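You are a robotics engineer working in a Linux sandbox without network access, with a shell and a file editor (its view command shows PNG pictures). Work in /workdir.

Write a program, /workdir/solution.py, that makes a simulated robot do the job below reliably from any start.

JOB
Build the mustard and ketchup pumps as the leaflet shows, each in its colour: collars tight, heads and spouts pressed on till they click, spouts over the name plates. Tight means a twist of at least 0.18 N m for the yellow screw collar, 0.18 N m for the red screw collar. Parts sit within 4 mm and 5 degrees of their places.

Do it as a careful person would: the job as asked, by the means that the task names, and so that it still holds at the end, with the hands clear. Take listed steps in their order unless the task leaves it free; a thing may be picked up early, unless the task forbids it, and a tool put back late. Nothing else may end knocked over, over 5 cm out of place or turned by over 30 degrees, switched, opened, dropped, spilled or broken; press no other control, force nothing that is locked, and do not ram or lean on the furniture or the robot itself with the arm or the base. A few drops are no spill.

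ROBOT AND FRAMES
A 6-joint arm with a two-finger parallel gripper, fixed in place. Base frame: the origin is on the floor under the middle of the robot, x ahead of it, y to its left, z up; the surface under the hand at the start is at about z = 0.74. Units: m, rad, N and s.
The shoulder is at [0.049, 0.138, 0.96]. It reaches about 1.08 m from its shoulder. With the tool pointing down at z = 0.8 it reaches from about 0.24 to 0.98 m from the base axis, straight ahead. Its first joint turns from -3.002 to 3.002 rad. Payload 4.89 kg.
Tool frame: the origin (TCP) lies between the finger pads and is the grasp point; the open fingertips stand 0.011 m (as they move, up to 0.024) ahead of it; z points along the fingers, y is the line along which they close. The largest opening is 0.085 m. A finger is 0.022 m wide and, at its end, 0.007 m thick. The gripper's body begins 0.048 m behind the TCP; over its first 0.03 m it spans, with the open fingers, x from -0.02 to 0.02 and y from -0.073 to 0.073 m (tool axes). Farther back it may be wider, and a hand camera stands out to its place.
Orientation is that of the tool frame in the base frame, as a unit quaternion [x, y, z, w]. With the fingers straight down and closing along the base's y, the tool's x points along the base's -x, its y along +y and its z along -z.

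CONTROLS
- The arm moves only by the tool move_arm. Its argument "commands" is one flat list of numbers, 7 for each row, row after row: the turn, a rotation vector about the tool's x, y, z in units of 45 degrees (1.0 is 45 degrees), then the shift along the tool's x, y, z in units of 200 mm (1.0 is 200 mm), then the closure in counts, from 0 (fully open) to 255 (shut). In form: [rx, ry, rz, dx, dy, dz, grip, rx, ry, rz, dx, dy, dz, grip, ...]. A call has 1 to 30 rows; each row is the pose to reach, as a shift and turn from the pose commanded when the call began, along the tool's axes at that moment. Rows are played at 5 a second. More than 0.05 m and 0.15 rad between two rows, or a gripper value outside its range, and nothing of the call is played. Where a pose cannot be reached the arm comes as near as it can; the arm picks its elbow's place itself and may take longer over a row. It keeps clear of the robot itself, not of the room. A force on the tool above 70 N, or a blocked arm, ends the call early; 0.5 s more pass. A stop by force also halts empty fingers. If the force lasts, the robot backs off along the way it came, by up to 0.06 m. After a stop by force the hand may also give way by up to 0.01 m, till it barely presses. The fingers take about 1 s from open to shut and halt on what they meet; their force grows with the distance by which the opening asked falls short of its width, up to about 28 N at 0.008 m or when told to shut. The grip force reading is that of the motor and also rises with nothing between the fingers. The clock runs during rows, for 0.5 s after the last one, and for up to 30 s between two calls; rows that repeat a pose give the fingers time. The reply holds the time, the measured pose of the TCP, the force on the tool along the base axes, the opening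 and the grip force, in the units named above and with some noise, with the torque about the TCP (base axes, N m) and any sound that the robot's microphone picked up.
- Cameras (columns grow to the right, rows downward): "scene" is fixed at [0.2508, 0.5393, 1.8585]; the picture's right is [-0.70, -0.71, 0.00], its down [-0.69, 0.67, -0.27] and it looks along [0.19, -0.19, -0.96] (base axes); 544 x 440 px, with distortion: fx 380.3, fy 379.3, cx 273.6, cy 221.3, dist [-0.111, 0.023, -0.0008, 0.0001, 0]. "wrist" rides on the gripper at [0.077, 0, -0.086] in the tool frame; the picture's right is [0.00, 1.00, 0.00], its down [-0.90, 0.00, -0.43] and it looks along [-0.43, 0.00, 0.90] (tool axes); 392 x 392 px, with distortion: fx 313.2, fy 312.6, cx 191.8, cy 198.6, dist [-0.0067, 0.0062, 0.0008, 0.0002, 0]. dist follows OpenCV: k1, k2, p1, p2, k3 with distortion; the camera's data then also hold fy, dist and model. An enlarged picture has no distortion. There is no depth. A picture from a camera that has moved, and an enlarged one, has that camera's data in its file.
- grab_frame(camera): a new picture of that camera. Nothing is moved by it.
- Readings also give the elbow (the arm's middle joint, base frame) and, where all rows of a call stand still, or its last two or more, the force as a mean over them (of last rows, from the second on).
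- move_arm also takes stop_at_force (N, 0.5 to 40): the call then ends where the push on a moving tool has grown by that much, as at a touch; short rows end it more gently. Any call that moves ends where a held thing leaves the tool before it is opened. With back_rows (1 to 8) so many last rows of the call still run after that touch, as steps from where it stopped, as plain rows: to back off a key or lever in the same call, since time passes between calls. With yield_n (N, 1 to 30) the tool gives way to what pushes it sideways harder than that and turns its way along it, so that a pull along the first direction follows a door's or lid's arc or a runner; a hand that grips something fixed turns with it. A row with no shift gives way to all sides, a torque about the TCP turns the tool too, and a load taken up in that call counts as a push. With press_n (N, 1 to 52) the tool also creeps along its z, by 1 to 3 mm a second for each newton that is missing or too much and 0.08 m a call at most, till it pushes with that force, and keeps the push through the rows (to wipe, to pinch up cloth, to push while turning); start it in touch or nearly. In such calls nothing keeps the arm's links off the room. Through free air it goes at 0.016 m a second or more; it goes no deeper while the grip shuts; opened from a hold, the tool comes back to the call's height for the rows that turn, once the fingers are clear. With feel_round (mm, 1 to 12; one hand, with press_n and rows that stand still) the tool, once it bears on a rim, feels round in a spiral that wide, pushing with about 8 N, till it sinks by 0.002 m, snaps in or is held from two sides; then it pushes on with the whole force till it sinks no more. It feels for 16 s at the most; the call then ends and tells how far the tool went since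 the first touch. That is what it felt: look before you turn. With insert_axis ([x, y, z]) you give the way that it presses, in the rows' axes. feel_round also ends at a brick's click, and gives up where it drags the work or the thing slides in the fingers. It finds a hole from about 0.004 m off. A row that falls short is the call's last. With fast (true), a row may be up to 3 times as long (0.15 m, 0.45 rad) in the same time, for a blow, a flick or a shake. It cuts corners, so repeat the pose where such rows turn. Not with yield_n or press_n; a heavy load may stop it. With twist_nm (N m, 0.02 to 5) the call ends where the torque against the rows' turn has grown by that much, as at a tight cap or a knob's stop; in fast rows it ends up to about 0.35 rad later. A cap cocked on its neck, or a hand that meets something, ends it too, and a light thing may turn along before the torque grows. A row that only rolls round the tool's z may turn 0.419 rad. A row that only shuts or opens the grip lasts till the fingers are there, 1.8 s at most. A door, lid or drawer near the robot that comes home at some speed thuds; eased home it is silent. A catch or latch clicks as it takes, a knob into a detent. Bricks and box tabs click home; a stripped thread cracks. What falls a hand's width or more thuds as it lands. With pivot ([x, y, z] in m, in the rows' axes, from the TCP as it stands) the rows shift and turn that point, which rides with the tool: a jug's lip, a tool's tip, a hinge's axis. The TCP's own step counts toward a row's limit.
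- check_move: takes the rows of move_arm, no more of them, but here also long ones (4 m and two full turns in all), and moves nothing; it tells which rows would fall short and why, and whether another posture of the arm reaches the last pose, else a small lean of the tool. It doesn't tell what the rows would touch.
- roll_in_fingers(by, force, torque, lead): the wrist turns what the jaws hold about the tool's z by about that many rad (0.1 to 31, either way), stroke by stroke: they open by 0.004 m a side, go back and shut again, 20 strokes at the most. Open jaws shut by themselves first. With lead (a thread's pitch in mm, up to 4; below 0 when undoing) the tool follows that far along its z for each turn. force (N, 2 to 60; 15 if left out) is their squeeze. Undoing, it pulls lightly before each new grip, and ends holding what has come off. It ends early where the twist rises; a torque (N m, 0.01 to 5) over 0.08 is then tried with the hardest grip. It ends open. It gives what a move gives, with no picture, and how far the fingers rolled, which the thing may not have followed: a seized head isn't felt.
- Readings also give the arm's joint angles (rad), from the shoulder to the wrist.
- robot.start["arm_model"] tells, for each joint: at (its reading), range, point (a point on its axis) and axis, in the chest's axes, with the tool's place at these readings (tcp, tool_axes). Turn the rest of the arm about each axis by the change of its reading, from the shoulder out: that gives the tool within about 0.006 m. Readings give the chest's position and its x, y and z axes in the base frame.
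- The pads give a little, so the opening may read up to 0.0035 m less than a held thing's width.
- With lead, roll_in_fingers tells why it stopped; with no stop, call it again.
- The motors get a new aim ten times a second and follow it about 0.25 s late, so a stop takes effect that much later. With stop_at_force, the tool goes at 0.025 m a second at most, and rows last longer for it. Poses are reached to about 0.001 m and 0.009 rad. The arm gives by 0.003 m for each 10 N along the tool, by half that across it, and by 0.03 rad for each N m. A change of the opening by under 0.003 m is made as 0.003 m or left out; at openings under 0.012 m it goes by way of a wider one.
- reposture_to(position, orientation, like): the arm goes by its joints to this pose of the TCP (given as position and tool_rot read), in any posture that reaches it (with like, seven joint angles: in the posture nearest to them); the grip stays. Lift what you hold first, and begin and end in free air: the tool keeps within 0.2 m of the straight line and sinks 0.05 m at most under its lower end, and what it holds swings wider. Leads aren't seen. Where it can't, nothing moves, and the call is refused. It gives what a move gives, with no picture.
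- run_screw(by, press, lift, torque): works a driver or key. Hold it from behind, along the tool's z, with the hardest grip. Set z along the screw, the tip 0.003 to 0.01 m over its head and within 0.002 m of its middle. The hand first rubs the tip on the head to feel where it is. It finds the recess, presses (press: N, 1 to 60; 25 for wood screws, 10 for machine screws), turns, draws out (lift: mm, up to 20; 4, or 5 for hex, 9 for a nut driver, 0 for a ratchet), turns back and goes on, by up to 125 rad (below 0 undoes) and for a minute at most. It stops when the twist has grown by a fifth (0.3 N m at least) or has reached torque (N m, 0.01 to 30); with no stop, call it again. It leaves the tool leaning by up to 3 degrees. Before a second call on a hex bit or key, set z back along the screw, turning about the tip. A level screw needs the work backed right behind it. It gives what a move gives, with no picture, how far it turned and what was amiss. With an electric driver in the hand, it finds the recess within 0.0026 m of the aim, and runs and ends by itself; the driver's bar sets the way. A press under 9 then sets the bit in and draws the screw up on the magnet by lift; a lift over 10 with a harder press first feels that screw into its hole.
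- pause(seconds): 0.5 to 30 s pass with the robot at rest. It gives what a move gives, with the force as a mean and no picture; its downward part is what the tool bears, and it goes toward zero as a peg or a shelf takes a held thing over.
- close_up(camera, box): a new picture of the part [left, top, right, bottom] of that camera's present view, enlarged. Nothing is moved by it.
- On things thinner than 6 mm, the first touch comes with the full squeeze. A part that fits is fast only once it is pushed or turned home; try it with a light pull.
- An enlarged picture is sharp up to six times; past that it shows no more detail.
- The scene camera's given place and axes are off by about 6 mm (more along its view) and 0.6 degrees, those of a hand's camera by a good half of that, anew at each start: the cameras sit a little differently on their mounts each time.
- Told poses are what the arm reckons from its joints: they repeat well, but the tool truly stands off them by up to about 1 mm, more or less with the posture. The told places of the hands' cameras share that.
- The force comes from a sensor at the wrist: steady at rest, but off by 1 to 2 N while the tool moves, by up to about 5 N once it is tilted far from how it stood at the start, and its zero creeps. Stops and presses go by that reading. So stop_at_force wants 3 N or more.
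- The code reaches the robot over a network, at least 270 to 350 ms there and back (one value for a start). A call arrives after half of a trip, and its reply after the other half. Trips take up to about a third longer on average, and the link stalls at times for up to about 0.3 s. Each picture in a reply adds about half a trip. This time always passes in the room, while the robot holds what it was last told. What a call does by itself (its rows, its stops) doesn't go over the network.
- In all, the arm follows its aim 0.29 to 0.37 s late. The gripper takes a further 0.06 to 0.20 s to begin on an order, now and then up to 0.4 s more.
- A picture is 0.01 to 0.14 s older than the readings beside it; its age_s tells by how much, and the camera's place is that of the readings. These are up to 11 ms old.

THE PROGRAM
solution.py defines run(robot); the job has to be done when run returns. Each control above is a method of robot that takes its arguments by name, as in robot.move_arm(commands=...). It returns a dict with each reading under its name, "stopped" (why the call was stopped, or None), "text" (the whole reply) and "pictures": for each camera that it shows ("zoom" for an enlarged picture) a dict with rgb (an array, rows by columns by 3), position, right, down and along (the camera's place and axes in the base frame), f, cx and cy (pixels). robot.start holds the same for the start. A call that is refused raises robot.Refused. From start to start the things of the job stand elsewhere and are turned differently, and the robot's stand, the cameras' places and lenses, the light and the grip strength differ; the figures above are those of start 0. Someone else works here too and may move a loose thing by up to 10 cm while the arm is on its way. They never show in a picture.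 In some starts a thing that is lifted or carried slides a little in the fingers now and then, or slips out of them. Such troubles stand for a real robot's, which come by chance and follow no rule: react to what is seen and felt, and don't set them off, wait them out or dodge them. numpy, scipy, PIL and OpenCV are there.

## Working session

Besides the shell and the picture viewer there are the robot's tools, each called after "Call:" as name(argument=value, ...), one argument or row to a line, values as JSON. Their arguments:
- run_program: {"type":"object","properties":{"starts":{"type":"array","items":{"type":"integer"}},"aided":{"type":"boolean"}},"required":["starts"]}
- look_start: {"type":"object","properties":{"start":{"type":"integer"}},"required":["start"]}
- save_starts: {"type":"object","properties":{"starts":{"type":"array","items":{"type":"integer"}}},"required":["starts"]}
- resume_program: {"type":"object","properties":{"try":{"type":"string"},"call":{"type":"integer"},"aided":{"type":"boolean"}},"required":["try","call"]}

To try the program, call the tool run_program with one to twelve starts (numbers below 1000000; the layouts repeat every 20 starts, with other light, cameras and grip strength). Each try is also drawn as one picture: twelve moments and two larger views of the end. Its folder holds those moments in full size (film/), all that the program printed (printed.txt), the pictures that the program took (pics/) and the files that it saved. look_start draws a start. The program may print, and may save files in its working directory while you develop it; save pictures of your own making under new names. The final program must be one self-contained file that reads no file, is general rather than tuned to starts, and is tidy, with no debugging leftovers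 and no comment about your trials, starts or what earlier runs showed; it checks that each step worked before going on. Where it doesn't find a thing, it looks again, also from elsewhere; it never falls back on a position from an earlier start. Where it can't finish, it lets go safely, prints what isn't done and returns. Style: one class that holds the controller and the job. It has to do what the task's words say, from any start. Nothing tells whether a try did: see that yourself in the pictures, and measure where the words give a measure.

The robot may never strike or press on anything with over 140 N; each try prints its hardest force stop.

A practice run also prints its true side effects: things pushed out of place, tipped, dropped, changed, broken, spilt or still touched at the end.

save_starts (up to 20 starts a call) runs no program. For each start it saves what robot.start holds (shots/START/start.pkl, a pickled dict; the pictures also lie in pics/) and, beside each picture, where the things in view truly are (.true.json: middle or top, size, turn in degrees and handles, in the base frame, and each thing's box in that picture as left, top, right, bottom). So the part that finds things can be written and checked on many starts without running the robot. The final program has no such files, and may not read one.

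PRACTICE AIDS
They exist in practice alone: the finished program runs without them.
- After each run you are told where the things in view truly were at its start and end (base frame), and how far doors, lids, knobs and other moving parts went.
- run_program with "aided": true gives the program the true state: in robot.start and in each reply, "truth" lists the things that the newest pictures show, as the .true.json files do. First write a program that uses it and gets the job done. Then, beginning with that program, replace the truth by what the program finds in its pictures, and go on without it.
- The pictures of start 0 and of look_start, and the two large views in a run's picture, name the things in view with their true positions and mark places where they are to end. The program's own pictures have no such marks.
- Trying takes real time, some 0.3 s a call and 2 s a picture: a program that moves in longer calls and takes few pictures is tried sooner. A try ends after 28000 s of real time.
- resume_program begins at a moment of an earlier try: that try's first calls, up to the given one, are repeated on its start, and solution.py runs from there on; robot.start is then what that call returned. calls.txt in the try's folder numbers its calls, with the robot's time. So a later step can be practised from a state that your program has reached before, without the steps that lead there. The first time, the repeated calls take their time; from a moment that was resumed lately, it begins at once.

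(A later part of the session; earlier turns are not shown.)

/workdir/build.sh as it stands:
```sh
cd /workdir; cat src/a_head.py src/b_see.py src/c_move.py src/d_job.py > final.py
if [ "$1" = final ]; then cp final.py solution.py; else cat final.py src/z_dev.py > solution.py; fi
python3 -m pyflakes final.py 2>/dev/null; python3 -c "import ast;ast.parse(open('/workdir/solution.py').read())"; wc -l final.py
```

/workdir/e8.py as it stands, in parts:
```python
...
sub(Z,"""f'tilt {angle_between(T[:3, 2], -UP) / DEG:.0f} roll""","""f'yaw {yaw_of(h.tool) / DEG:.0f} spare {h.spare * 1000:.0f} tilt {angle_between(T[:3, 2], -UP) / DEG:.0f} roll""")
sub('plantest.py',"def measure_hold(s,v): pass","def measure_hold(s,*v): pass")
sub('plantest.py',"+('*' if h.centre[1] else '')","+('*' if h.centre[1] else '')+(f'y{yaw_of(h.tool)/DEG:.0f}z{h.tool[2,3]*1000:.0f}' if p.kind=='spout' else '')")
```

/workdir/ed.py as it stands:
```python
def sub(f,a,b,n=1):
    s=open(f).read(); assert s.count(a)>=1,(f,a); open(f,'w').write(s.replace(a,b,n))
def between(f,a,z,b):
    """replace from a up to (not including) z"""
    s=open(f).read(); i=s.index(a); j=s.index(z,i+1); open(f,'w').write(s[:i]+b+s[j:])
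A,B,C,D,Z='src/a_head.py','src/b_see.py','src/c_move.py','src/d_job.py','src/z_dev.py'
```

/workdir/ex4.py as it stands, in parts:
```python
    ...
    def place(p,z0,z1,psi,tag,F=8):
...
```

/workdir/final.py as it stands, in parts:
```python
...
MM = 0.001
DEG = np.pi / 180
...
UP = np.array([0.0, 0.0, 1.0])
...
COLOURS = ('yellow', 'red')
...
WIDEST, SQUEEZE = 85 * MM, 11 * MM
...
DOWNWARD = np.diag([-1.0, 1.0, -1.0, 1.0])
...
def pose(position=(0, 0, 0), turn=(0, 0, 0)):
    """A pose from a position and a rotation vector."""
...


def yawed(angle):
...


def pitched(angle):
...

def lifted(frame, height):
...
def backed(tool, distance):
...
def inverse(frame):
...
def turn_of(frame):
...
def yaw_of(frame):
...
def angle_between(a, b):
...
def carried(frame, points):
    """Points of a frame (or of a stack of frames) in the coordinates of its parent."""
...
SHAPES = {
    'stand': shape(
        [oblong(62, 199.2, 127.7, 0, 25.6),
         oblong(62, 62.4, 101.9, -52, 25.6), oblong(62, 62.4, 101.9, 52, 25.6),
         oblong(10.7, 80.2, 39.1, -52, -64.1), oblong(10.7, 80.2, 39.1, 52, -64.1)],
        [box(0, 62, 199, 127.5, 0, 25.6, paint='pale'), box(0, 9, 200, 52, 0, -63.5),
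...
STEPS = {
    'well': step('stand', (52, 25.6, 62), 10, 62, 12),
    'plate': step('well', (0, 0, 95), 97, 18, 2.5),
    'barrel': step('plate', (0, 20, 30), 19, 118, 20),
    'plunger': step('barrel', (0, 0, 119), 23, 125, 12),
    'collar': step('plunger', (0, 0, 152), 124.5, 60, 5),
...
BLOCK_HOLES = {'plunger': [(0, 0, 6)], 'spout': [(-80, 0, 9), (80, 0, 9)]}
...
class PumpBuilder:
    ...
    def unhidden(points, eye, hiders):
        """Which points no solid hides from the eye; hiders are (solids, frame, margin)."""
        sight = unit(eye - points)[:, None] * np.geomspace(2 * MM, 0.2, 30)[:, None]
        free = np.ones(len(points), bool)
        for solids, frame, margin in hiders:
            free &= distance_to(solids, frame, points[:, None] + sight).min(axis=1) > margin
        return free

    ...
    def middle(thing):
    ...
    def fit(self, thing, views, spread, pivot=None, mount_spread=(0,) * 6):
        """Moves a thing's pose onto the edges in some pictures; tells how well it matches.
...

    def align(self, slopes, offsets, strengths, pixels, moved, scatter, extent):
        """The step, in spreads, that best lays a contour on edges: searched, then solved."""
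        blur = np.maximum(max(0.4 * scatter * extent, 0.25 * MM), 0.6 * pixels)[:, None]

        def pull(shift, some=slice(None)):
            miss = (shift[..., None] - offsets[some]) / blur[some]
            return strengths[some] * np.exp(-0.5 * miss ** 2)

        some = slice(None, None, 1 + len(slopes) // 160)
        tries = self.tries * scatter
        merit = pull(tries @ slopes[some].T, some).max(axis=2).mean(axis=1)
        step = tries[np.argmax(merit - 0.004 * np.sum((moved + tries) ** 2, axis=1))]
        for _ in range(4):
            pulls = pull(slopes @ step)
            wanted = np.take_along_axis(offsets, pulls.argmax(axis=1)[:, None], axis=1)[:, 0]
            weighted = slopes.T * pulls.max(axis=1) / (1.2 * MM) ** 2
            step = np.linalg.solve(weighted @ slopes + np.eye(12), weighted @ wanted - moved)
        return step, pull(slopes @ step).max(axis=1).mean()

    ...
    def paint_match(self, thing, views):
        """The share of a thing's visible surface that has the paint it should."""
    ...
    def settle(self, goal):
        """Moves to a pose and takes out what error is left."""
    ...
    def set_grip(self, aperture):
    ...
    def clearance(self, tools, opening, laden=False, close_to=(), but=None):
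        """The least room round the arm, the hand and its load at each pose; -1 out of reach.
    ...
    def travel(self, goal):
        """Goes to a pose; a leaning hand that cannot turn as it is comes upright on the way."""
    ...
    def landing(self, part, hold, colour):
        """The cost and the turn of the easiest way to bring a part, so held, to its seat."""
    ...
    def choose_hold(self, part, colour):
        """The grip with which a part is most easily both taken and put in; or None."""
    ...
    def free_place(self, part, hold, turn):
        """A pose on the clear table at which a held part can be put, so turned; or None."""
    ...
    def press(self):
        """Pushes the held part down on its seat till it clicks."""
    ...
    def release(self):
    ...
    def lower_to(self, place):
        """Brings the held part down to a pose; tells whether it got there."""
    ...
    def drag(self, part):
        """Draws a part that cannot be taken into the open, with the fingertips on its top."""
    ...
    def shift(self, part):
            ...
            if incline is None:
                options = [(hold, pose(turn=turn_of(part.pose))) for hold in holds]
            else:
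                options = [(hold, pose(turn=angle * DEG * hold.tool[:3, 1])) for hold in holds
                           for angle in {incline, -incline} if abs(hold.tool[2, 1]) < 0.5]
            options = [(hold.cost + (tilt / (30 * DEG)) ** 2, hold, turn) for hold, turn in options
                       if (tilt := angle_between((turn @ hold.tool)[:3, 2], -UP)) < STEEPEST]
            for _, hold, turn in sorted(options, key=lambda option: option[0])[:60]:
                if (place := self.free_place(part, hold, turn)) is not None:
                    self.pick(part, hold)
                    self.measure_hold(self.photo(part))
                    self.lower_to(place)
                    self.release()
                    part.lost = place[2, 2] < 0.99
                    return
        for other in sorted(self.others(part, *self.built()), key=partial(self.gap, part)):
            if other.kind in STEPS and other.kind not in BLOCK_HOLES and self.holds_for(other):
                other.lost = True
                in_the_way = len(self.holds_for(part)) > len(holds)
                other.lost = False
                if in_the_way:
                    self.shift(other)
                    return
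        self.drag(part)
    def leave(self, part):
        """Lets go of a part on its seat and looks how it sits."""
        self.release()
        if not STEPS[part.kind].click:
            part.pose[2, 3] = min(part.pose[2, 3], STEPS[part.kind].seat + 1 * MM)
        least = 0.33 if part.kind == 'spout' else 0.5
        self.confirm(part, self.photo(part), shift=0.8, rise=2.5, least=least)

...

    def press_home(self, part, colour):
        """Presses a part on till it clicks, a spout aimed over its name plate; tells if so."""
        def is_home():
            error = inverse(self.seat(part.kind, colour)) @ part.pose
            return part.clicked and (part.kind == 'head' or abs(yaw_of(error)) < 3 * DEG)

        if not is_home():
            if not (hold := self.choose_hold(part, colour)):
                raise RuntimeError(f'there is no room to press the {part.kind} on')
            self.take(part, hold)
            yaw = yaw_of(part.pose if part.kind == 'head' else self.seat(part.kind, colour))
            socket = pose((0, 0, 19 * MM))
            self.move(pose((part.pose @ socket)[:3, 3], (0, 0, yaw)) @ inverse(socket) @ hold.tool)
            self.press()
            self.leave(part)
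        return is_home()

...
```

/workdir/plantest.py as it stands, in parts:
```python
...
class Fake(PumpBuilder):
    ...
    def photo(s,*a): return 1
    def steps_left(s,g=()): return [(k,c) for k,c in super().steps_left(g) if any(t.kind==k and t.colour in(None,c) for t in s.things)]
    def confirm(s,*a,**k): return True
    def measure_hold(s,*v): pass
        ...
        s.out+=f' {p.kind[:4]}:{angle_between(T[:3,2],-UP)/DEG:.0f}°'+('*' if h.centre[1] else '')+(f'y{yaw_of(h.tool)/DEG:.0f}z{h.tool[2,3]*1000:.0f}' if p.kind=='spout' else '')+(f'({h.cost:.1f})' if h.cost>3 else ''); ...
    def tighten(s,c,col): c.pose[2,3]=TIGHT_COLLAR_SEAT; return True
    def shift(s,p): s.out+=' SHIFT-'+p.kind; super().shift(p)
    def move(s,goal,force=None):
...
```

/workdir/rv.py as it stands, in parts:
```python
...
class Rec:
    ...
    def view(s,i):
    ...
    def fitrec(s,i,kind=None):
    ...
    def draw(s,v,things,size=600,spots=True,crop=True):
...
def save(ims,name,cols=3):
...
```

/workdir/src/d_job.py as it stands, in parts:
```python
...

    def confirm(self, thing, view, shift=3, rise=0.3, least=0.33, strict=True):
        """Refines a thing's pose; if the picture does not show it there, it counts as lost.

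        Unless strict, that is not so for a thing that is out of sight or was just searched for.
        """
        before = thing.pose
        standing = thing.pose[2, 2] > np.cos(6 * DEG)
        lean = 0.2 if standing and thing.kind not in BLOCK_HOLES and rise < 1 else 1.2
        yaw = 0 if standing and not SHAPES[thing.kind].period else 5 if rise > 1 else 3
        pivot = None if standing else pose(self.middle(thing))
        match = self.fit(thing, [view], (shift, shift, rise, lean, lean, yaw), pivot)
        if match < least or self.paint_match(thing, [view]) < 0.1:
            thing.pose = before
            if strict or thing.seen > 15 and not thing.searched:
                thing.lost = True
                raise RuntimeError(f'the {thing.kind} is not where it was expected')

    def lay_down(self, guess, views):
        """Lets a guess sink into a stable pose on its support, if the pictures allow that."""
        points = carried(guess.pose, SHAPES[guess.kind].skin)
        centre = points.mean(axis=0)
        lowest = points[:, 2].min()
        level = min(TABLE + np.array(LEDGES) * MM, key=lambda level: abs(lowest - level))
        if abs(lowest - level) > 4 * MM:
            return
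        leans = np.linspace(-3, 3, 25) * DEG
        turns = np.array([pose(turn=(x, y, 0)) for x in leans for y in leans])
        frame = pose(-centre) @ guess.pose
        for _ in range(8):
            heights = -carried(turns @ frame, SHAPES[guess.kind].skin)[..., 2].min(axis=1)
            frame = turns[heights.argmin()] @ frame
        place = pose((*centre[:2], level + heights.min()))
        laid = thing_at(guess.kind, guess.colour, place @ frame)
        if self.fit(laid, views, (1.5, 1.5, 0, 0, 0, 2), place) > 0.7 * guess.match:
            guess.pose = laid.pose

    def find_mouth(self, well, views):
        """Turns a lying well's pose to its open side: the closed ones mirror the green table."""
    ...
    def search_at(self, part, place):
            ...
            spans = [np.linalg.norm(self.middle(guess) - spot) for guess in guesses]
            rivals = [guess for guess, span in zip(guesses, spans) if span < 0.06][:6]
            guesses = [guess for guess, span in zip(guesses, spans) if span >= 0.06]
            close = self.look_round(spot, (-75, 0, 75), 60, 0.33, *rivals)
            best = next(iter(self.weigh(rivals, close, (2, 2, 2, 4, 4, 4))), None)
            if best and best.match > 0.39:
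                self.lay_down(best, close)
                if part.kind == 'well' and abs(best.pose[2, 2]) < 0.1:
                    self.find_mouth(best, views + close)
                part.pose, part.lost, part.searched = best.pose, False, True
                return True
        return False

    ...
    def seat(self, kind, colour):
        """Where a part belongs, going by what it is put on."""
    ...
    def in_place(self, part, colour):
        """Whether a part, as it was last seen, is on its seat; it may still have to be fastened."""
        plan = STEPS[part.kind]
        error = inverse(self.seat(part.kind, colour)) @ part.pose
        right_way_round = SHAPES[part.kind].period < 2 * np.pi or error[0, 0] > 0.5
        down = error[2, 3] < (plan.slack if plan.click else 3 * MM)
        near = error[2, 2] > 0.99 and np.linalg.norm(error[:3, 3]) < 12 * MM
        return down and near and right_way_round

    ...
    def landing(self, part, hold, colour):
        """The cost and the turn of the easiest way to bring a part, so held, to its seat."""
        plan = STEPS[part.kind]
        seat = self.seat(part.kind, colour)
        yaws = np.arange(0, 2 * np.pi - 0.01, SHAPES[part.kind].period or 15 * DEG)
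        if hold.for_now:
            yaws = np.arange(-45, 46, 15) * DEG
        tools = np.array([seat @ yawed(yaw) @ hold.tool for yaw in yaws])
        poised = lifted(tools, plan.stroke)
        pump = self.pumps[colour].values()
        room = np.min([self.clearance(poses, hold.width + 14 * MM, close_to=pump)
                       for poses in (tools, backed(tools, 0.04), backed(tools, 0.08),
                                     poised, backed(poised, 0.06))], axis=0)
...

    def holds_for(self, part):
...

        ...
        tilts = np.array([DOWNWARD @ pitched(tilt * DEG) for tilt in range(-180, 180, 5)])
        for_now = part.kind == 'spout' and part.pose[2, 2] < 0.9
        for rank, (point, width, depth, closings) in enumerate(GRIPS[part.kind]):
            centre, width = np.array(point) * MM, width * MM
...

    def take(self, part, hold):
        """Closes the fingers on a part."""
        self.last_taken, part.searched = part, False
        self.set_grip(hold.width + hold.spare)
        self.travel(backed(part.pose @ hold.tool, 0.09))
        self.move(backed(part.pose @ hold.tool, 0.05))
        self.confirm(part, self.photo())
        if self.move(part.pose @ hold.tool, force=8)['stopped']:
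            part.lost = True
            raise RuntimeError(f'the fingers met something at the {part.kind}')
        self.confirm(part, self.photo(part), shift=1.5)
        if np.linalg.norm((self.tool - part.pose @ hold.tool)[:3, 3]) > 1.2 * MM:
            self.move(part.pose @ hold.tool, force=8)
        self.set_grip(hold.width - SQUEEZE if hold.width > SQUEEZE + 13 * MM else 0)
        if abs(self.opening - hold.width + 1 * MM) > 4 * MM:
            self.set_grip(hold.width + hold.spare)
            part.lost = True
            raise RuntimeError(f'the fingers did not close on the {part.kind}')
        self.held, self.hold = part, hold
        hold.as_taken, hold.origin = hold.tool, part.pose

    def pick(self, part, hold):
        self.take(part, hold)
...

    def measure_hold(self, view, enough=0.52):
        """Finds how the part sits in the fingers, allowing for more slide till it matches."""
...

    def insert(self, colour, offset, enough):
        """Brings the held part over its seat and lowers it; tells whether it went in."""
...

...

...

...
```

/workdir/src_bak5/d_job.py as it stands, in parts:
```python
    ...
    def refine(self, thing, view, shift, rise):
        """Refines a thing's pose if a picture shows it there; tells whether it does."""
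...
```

View /workdir/v/a.png

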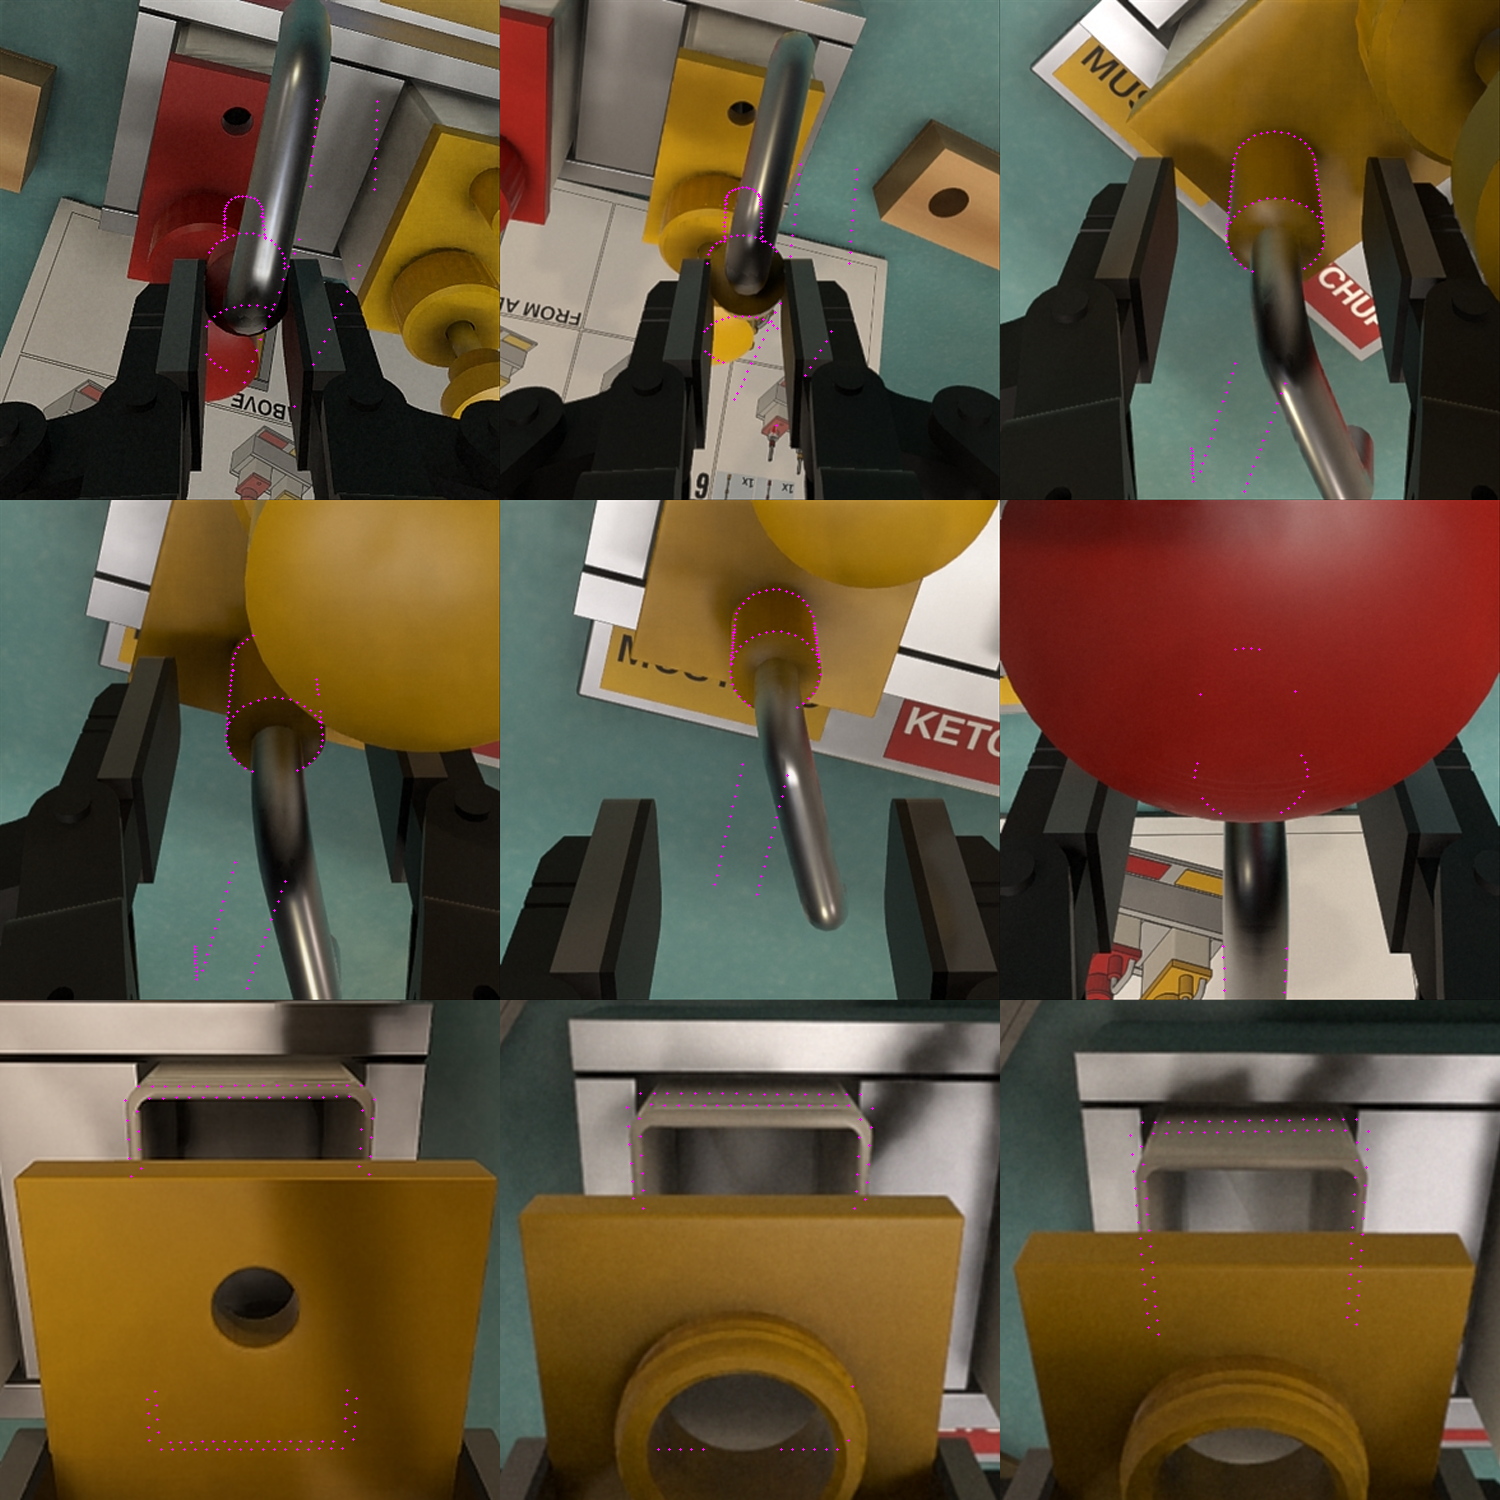

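```bash
cd /workdir; awk -F'[][ ]' '$2>=178 && $2<=213' runs/032_start68/log.txt | cut -c1-190; grep -h -A1 "fit plate.*hand" runs/03[02]_start*/log.txt | grep "fit well" | awk '{print $7,$8,$10,$11,$12,$13,$14}' | head -60
```

```text
[178 395s 1233r] STEP plate yellow
[178 395s 1238r]  hold cost 0.07 centre [ 0.  0. 13.] yaw 90 spare 20 tilt 0 roll 0.03 at [0.46, 0.62, 0.769]
[185 407s 1248r]   fit plate v42 m=0.47 paint=0.87  d [ 0.42  0.   -0.06] [-0.01  0.02  0.21]  
[188 413s 1254r]   fit plate v43 m=0.51 paint=0.77  d [-1.01 -0.31 -0.17] [-0.07  0.06  0.05]  
[195 428s 1274r]   fit plate v44 m=0.63 paint=0.79 hand d [ 0.4   0.   -0.85] [-0.02  1.31 -0.33]  
[195 428s 1274r]   fit well v44 m=0.41 paint=0.60  d [ 1.82 -2.56 -0.02] [0.08 0.06 0.15]  
[199 435s 1285r]    reply move_arm stopped: stopped in row 5: the force on the tool changed by as much a heard: None F [-0.4, -0.2, -0.7] p [0.853, 0.1928, 0.8729] w 0.058 
[201 438s 1289r]  insert False [0 0] dz 17.8 w 58.0
[204 441s 1296r]   fit plate v45 m=0.58 paint=0.88 hand d [-0.41 -0.03  0.08] [-0.1   5.44 -0.12]  
[204 441s 1296r]   fit well v45 m=0.37 paint=0.75  d [ 1.49 -1.69 -0.01] [ 0.05  0.05 -0.08]  
[208 448s 1307r]    reply move_arm stopped: stopped in row 5: the force on the tool changed by as much a heard: None F [0.0, -0.1, -0.7] p [0.8559, 0.1895, 0.872] w 0.058 
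[210 450s 1311r]  insert False [0 0] dz 18.1 w 58.0
[213 453s 1317r]   fit plate v46 m=0.32 paint=0.76 hand d [-1.3  -0.53 -1.66] [0.09 4.17 1.14]  
[213 453s 1319r]   fit plate v46 m=0.63 paint=0.89 hand d [-0.2  -0.08 -0.38] [-0.01 10.04 -0.1 ]  
[213 453s 1320r]   fit well v46 m=0.20 paint=0.51  d [ 1.34 -2.33 -0.01] [0.08 0.04 1.24]  
[213 453s 1320r] TROUBLE RuntimeError: the well is not where it was expected
[213 453s 1320r]  set_down [0.46 0.62 0.74]
m=0.56 paint=0.54 [ 0.83 -0.81 0. ]
m=0.52 paint=0.58 [-0.03 -0.23 -0.01] [ 0.01
m=0.43 paint=0.53 [-0.16 -0.13 0.01] [ 0.01
m=0.50 paint=0.43 [ 0.06 -0.01 0.02] [
m=0.48 paint=0.59 [-0.08 0.08 -0. ] [-0.
m=0.58 paint=0.60 [-0.09 -0.28 0. ] [
m=0.45 paint=0.49 [-0.04 0.11 0. ] [-0.
m=0.50 paint=0.66 [-0.2 0.41 0.01] [-0.02 -0.01
m=0.67 paint=0.62 [-0.01 -0.02 0.01] [-0. 0.
m=0.50 paint=0.55 [ 0.14 -0.95 -0.01] [
m=0.63 paint=0.67 [ 0.89 -0.9 0. ]
m=0.53 paint=0.48 [0.35 0.94 0. ] [-0.02
m=0.51 paint=0.44 [ 0.04 -0.01 0.01] [-0.
m=0.50 paint=0.77 [ 0.06 -0.12 -0.01] [
m=0.52 paint=0.47 [-0.8 -0.26 0.01] [ 0.01
m=0.43 paint=0.49 [-0.41 -0.17 -0.02] [ 0.01
m=0.39 paint=0.44 [ 0.08 -0.33 -0.01] [
m=0.40 paint=0.45 [ 0.05 -0.28 0.02] [
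m=0.44 paint=0.36 [ 0.25 -0.1 0. ]
m=0.43 paint=0.51 [-0.39 -0.27 0.02] [ 0.
m=0.60 paint=0.54 [ 0.07 0.24 -0. ]
m=0.53 paint=0.36 [-0.03 -0.16 0.01] [ 0.01
m=0.35 paint=0.42 [ 0.12 -0.14 0.01] [
m=0.37 paint=0.43 [ 0.04 -0.33 -0.01] [
m=0.61 paint=0.56 [ 0.09 -0.05 0. ]
m=0.54 paint=0.84 [-0.01 -0.11 0. ] [
m=0.43 paint=0.52 [-0.13 -0.19 -0.01] [ 0.
m=0.52 paint=0.58 [-0.64 0.26 -0. ] [-0.01
m=0.51 paint=0.49 [ 0.22 -0.2 -0. ]
m=0.56 paint=0.72 [-0.55 -0.71 0.02] [ 0.02
m=0.32 paint=0.37 [-0.26 0.06 -0. ] [-0.01
m=0.33 paint=0.37 [-0.31 0.27 -0.01] [-0.01 -0.01
m=0.56 paint=0.42 [-0.43 -1.4 -0. ] [
m=0.60 paint=0.58 [ 0.42 0.03 -0.02] [-0.
m=0.63 paint=0.75 [ 0.17 -0.29 -0. ]
m=0.51 paint=0.52 [-0.49 -0.1 0.01] [ 0.
m=0.46 paint=0.45 [ 0. 0.03 -0.01] [-0.
m=0.41 paint=0.60 [ 1.82 -2.56 -0.02] [0.08
m=0.37 paint=0.75 [ 1.49 -1.69 -0.01] [
m=0.20 paint=0.51 [ 1.34 -2.33 -0.01] [0.08
m=0.56 paint=0.71 [-0.43 0.4 -0. ] [-0.01
m=0.45 paint=0.59 [-0.43 -0.02 -0.02] [-0. -0.01
m=0.59 paint=0.62 [ 0.03 -0.33 -0.02] [
m=0.44 paint=0.50 [-0.44 0.12 -0.01] [-0. -0.
```

```bash
cd /workdir; cat > t53.py <<'E'
from rv import *
ims=[]
for run,L in (('032_start67',[(i,'spout',0) for i in (116,117,118,119,120,149)]),):
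    R=Rec(run)
    for i,k,bf in L:
        r,t=R.fitrec(i,k); v=R.view(i)
        if bf: t.pose=r['before']
        ims.append(R.draw(v,[t],500,spots=False))
save(ims,'a')
E
python3 t53.py
```

```text
(no output)
```

View /workdir/v/a.png

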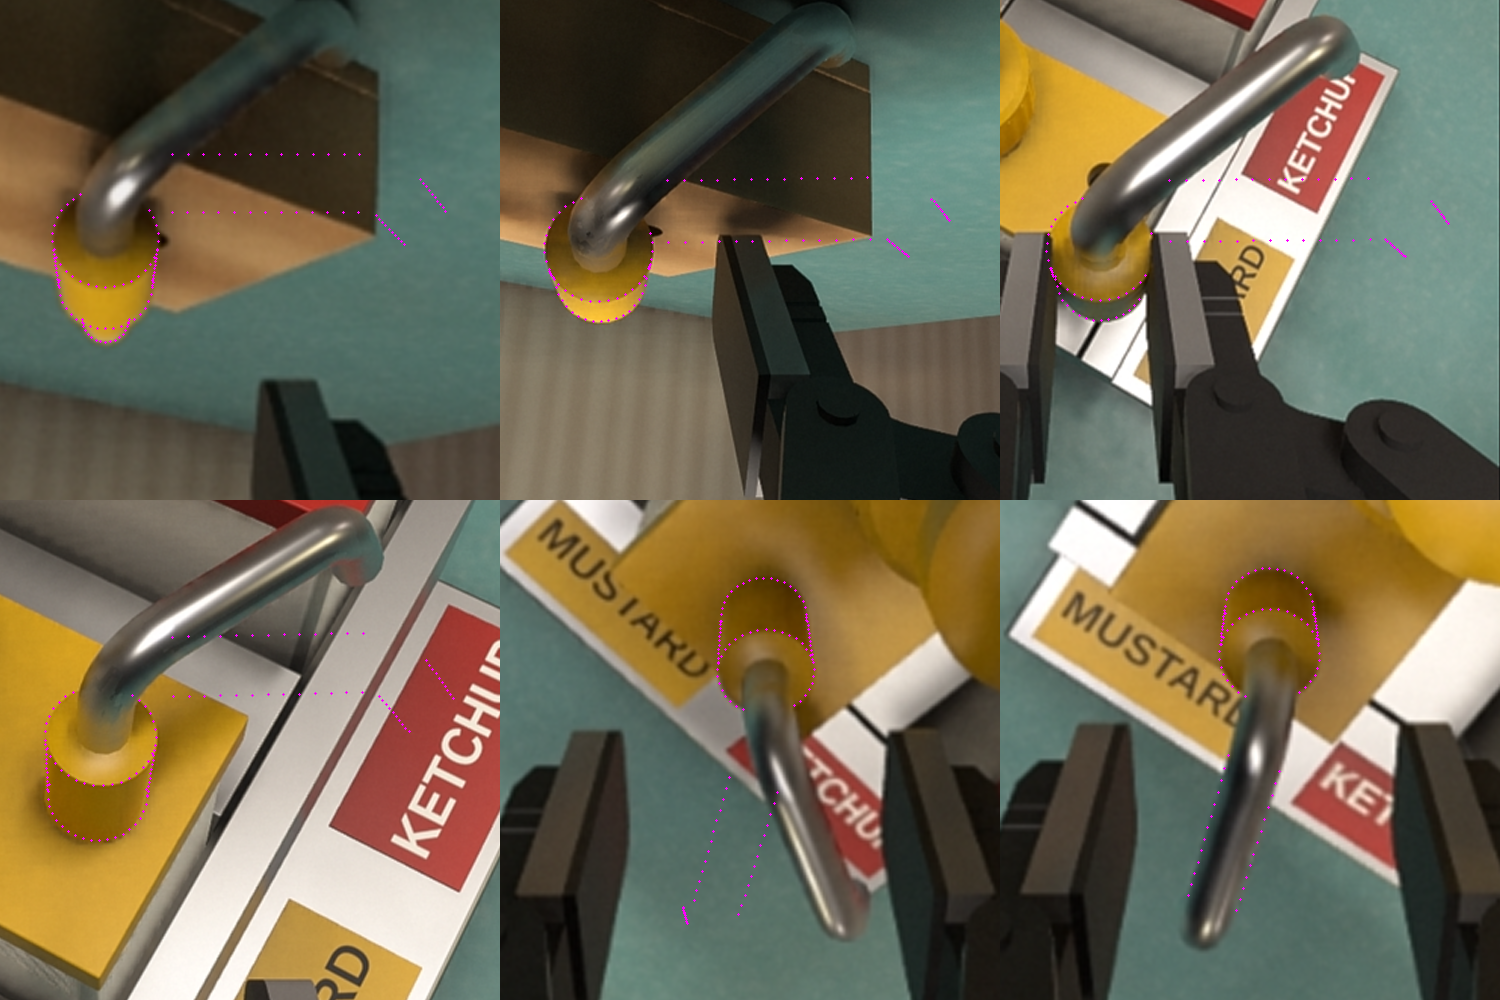

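```bash
cd /workdir; cp -r src src_bak6; cat > p.py <<'E'
from ed import *
sub(B,"np.geomspace(2 * MM, 0.2, 30)[:, None]","np.r_[2, 3.2, 5, 7.5, 11:200:6][:, None] * MM")
sub(B,'''    def align(self''','''    def best_fit(self, thing, views, starts, pivot, enough=0.65):
        """Fits a thing from several (pose, spread), the likeliest first, till a match is enough."""
        fits = []
        for thing.pose, spread in starts:
            match = self.fit(thing, views, spread, pivot) - 0.03 * min(len(fits), 2)
            fits.append((match + 0.3 * self.paint_match(thing, views), match, thing.pose))
            if match > enough:
                break
        _, match, thing.pose = max(fits, key=lambda fit: fit[0])
        return match

    def align(self''')
between(D,'    def confirm(self','    def lay_down','''    def refine(self, thing, view, shift=3, rise=0.3, least=0.33):
        """Refines a thing's pose if a picture shows it there; tells whether it does."""
        before = thing.pose
        standing = thing.pose[2, 2] > np.cos(6 * DEG)
        lean = 0.2 if standing and thing.kind not in BLOCK_HOLES and rise < 1 else 1.2
        yaw = 0 if standing and not SHAPES[thing.kind].period else 5 if rise > 1 else 3
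        pivot = None if standing else pose(self.middle(thing))
        match = self.fit(thing, [view], (shift, shift, rise, lean, lean, yaw), pivot)
        there = match > least and self.paint_match(thing, [view]) > 0.1
        if not there:
            thing.pose = before
        return there

    @staticmethod
    def miss(thing, why='is not where it was expected'):
        """Notes that a thing has to be searched for, and breaks off what is being done."""
        thing.lost = True
        raise RuntimeError(f'the {thing.kind} {why}')

    def find_nose(self, spout, views):
        """Turns a spout's pose about its stem till the nose, too, matches the pictures."""
        starts = [(spout.pose @ yawed(angle * DEG), (0.4, 0.4, 0.4, 0.4, 0.4, 5))
                  for angle in sorted(range(-60, 61, 15), key=abs)]
        self.best_fit(spout, views, starts, spout.pose)

''')
sub(D,'''                    self.find_mouth(best, views + close)
''','''                    self.find_mouth(best, views + close)
                if part.kind == 'spout':
                    self.find_nose(best, close)
''')
sub(D,'''        if hold.for_now:
            yaws = np.arange(-45, 46, 15) * DEG
''','''        if hold.for_now:
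            yaws = np.arange(-90, 91, 15) * DEG
''')
sub(D,"hold.width + 14 * MM, close_to=pump)","hold.width + 14 * MM, close_to=pump, but=part)")
sub(D,'''        """The cost and the turn of the easiest way to bring a part, so held, to its seat."""
''','''        """The cost and the turn of the easiest way to bring a part, so held, to its seat.

        A spout that is only put in for now may point aside: it is aimed when it is pressed on.
        """
''')
sub(D,'''        for_now = part.kind == 'spout' and part.pose[2, 2] < 0.9
''','''        for_now = part.kind == 'spout' and not self.in_place(part, part.colour)
''')
sub(D,"error[0, 0] > 0.5","error[0, 0] > (-0.3 if plan.click else 0.5)")
between(D,'    def take(self','    def pick(','''    def take(self, part, hold):
        """Closes the fingers on a part."""
        self.last_taken, part.searched = part, False
        self.set_grip(hold.width + hold.spare)
        self.travel(backed(part.pose @ hold.tool, 0.09))
        self.move(backed(part.pose @ hold.tool, 0.05))
        if not self.refine(part, self.photo()):
            self.miss(part)
        if self.move(part.pose @ hold.tool, force=8)['stopped']:
            self.miss(part, 'could not be reached: the fingers met something')
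        self.refine(part, self.photo(part), shift=1.5)
        if np.linalg.norm((self.tool - part.pose @ hold.tool)[:3, 3]) > 1.2 * MM:
            self.move(part.pose @ hold.tool, force=8)
        self.set_grip(hold.width - SQUEEZE if hold.width > SQUEEZE + 13 * MM else 0)
        if abs(self.opening - hold.width + 1 * MM) > 4 * MM:
            self.set_grip(hold.width + hold.spare)
            self.miss(part, 'was not between the fingers')
        self.held, self.hold = part, hold
        hold.as_taken, hold.origin = hold.tool, part.pose

''')
between(D,'    def measure_hold(','    def insert(','''    def measure_hold(self, view, enough=0.65):
        """Finds how the part sits in the fingers, where it may have slid or swung round."""
        part = self.held
        taken = self.tool @ inverse(self.hold.as_taken)
        pivot = pose(carried(taken, self.hold.centre[None])[0], turn_of(self.tool))
        starts = [(taken, spread) for spread in
                  ((1.5, 0.7, 1.5, 0.7, 2, 2), (5, 1, 5, 1, 8, 2), (8, 1, 8, 3, 16, 3))]
        starts += [(pivot @ pitched(swing * DEG) @ inverse(pivot) @ taken, (3, 1, 3, 1, 6, 2))
                   for swing in (20, -20, 35, -35, 50, -50)]
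        if self.best_fit(part, [view], starts, pivot, enough) < 0.33:
            part.pose = self.tool @ inverse(self.hold.tool)
            raise RuntimeError(f'the {part.kind} is not seen in the fingers')
        self.hold.tool = inverse(part.pose) @ self.tool

''')
E
python3 p.py; sed -n '/def insert/,/def press(/p;/def put_back/,/def drag(/p' src/d_job.py; grep -n "confirm\|\.lost = True" src/*.py
```

```text
    def insert(self, colour, offset, enough):
        """Brings the held part over its seat and lowers it; tells whether it went in."""
        part, plan = self.held, STEPS[self.held.kind]
        parent = self.pumps[colour][plan.parent]
        cost, yaw = self.landing(part, self.hold, colour)
        if cost == np.inf:
            raise RuntimeError(f'there is no room to put the {part.kind} in')

        def over_seat(height):
            seat = self.seat(part.kind, colour) @ yawed(yaw)
            return pose((*offset, height)) @ seat @ self.hold.tool

        self.travel(backed(over_seat(plan.stroke), 0.06))
        view = self.photo(part, parent)
        self.measure_hold(view, enough)
        self.confirm(parent, view, shift=1.5, strict=False)
        self.settle(over_seat(plan.stroke))
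        self.move(over_seat(-4 * MM), force=8)
        self.move(self.tool)
        if part.pose[2, 3] > plan.seat + plan.slack and not part.clicked:
            self.move(over_seat(plan.stroke))
            return False
        return True

    def press(self):
    def put_back(self):
        """Puts the held part back where it was taken, or else on a clear part of the table."""
        part = self.held
        if not self.lower_to(self.hold.origin):
            self.move(lifted(self.tool, 0.03))
            for turn in (turn_of(part.pose), 45 * DEG * self.hold.tool[:3, 1]):
                if (place := self.free_place(part, self.hold, pose(turn=turn))) is not None:
                    self.lower_to(place)
                    break
            part.lost = True
        self.release()

    def drag(self, part):
src/c_move.py:49:        part.lost = True
src/d_job.py:89:        thing.lost = True
src/d_job.py:186:            thing.lost = True
src/d_job.py:195:            part.lost = True
src/d_job.py:407:        self.confirm(parent, view, shift=1.5, strict=False)
src/d_job.py:446:            part.lost = True
src/d_job.py:455:        part.lost = True
src/d_job.py:487:                other.lost = True
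src/d_job.py:501:        self.confirm(part, self.photo(part), shift=0.8, rise=2.5, least=least)
src/d_job.py:510:            self.pumps[colour][STEPS[part.kind].parent].lost = True
src/d_job.py:555:        self.confirm(collar, self.photo(collar), shift=0.8, rise=2.5)
```

```bash
cd /workdir; cat > p.py <<'E'
from ed import *
between(D,'    def insert(','    def press(','''    def insert(self, colour, offset, enough):
        """Brings the held part over its seat and lowers it; tells whether it went in."""
        part, hold, plan = self.held, self.hold, STEPS[self.held.kind]
        parent = self.pumps[colour][plan.parent]
        cost, yaw = self.landing(part, hold, colour)
        if cost == np.inf:
            raise RuntimeError(f'there is no room to put the {part.kind} in')

        def over_seat(height):
            return pose((*offset, height)) @ self.seat(part.kind, colour) @ yawed(yaw) @ hold.tool

        self.travel(backed(over_seat(plan.stroke), 0.06))
        view = self.photo(part, parent)
        self.measure_hold(view, enough)
        if angle_between(hold.tool[:3, 2], hold.as_taken[:3, 2]) > 8 * DEG:
            hold.as_taken = hold.tool
            return False
        there = self.refine(parent, view, shift=0.7 if parent.kind == 'well' else 1.5)
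        if not there and parent.seen > 15 and not parent.searched:
            self.miss(parent)
        self.settle(over_seat(plan.stroke))
        self.move(over_seat(-4 * MM), force=8)
        self.move(self.tool)
        if part.pose[2, 3] > plan.seat + plan.slack and not part.clicked:
            self.move(over_seat(plan.stroke))
            return False
        return True

''')
between(D,'    def put_back(','    def drag(','''    def put_down(self, turn):
        """Puts the held part on a clear part of the table, so turned if there is room for that."""
        part, hold = self.held, self.hold
        as_it_hangs = pose(turn=turn_of(DOWNWARD @ inverse(hold.tool)))
        for way in (turn, pose(turn=45 * DEG * hold.tool[:3, 1]), as_it_hangs):
            if (place := self.free_place(part, hold, way)) is not None:
                part.lost = not self.lower_to(place) or place[2, 2] < 0.99
                self.release()
                return
        raise RuntimeError(f'there is no room to put the {part.kind} down')

    def put_back(self):
        """Puts the held part back where it was taken, or else on a clear part of the table."""
        tool = self.hold.origin @ self.hold.tool
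        room = self.clearance(tool[None], self.opening, close_to=self.things)[0]
        if room > 0 and self.lower_to(self.hold.origin):
            self.release()
        else:
            self.move(lifted(self.tool, 0.03))
            self.put_down(pose(turn=turn_of(self.held.pose)))

''')
sub(D,'''                if (place := self.free_place(part, hold, turn)) is not None:
                    self.pick(part, hold)
                    self.measure_hold(self.photo(part))
                    self.lower_to(place)
                    self.release()
                    part.lost = place[2, 2] < 0.99
                    return
''','''                if self.free_place(part, hold, turn) is not None:
                    self.pick(part, hold)
                    self.measure_hold(self.photo(part))
                    self.put_down(turn)
                    return
''')
between(D,"        least = 0.33 if part.kind == 'spout'",'    def press_home','''        view, is_spout = self.photo(part), part.kind == 'spout'
        if not self.refine(part, view, shift=0.8, rise=2.5, least=0.33 if is_spout else 0.5):
            self.miss(part)
        if is_spout:
            self.find_nose(part, [view])

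    def fit_part(self, part, hold, colour):
        """Takes a part from where it is and puts it on its seat; a head is pressed on at once."""
        self.pick(part, hold)
        parent = self.pumps[colour][STEPS[part.kind].parent]
        last_seen = parent.pose
        offsets = [(0, 0)] + [(size * np.cos(angle), size * np.sin(angle))
                              for size in (1.5 * MM, 3 * MM) for angle in np.arange(4) * np.pi / 2]
        for offset, enough in product(offsets, (0.65, 0.36)):
            parent.pose = last_seen
            if self.insert(colour, offset, enough):
                break
        else:
            self.miss(parent, f'did not take the {part.kind}')
        if part.kind == 'head':
            self.press()
        self.leave(part)

''')
between(D,'        if not is_home():','    def tighten','''        if is_home():
            return True
        if not (hold := self.choose_hold(part, colour)):
            if part.clicked:
                self.miss(part, 'cannot be taken on its seat')
            self.shift(part)
            return False
        self.take(part, hold)
        yaw = yaw_of(part.pose if part.kind == 'head' else self.seat(part.kind, colour))
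        socket = pose((0, 0, 19 * MM))
        self.move(pose((part.pose @ socket)[:3, 3], (0, 0, yaw)) @ inverse(socket) @ hold.tool)
        self.press()
        self.leave(part)
        if not part.clicked:
            self.miss(part, 'did not click')
        return is_home()

''')
sub(D,'''        self.confirm(collar, self.photo(collar), shift=0.8, rise=2.5)
''','''        if not self.refine(collar, self.photo(collar), shift=0.8, rise=2.5):
            self.miss(collar)
''')
sub('plantest.py','def confirm(s,*a,**k): return True','def refine(s,*a,**k): return True\n    def find_nose(s,*a): pass')
E
python3 p.py; sh build.sh; awk 'length>100{print NR": "$0}' final.py; python3 unused.py
cat > t54.py <<'E'
from rv import *
import time
for run in sys.argv[1:]:
    R=Rec(run); b=R.b
    r=[r for r in R.R['rec'] if r['kind']=='spout'][-1]; r,t=R.fitrec(r['views'][0],'spout'); R.view(r['views'][0])
    for p,c in zip(b.pumps.values(),COLOURS):
        p['stand']=b.things[0]
        for o in b.things:
            if o.kind in('plate','head','collar') and o.colour==c: p[o.kind]=o
    for t in [o for o in b.things if o.kind=='spout']:
        keep=t.pose; out=[]
        for a in (-90,-75,-60,-45,45,60,75,90):
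            t.pose=b.seat('spout',t.colour)@yawed(a*DEG); h=b.choose_hold(t,t.colour)
            out.append(f'{a}:'+(f'{h.cost:.1f}/y{yaw_of(h.tool)/DEG:.0f}/t{angle_between(h.tool[:3,2],-UP)/DEG:.0f}' if h else '-'))
        t.pose=keep; print(run,t.colour,*out,flush=True)
E
python3 t54.py 032_start59 032_start61 & python3 t54.py 032_start62 032_start67; wait
```

```text
1620 final.py
1171:         right_way_round = SHAPES[part.kind].period < 2 * np.pi or error[0, 0] > (-0.3 if plan.click else 0.5)
unused def __init__
stored never loaded []
fields never loaded []
032_start59 yellow -90:10.9/y-90/t40 -75:5.9/y-60/t0 -60:3.2/y105/t5 -45:1.8/y105/t5 45:2.4/y-105/t5 60:3.7/y-105/t5 75:6.1/y-120/t0 90:8.0/y-165/t40
032_start62 yellow -90:11.8/y90/t40 -75:11.9/y90/t40 -60:3.0/y105/t5 -45:1.3/y105/t5 45:1.3/y75/t5 60:2.7/y75/t5 75:6.1/y60/t0 90:-
032_start59 red -90:8.1/y-15/t45 -75:6.0/y-60/t0 -60:3.4/y105/t5 -45:1.9/y105/t5 45:2.4/y-105/t5 60:3.9/y-105/t5 75:6.0/y-120/t0 90:-
032_start62 red -90:- -75:6.3/y120/t0 -60:2.8/y105/t5 -45:1.3/y105/t5 45:1.3/y75/t5 60:2.4/y75/t5 75:6.4/y60/t0 90:-
032_start61 yellow -90:10.9/y-90/t40 -75:6.3/y120/t0 -60:3.3/y105/t5 -45:1.5/y105/t5 45:1.4/y75/t5 60:2.5/y75/t5 75:5.7/y60/t0 90:-
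032_start67 yellow -90:10.9/y-90/t40 -75:5.9/y-60/t0 -60:3.3/y105/t5 -45:1.9/y105/t5 45:2.4/y-105/t5 60:3.8/y-105/t5 75:6.0/y-120/t0 90:8.1/y-165/t45
032_start67 red -90:8.1/y-15/t45 -75:6.0/y-60/t0 -60:3.5/y105/t5 -45:2.3/y-75/t5 45:2.4/y-105/t5 60:3.8/y-105/t5 75:5.9/y-120/t0 90:-
032_start61 red -90:8.1/y165/t45 -75:6.1/y120/t0 -60:3.2/y105/t5 -45:1.5/y105/t5 45:1.4/y75/t5 60:2.4/y75/t5 75:5.4/y60/t0 90:-
```

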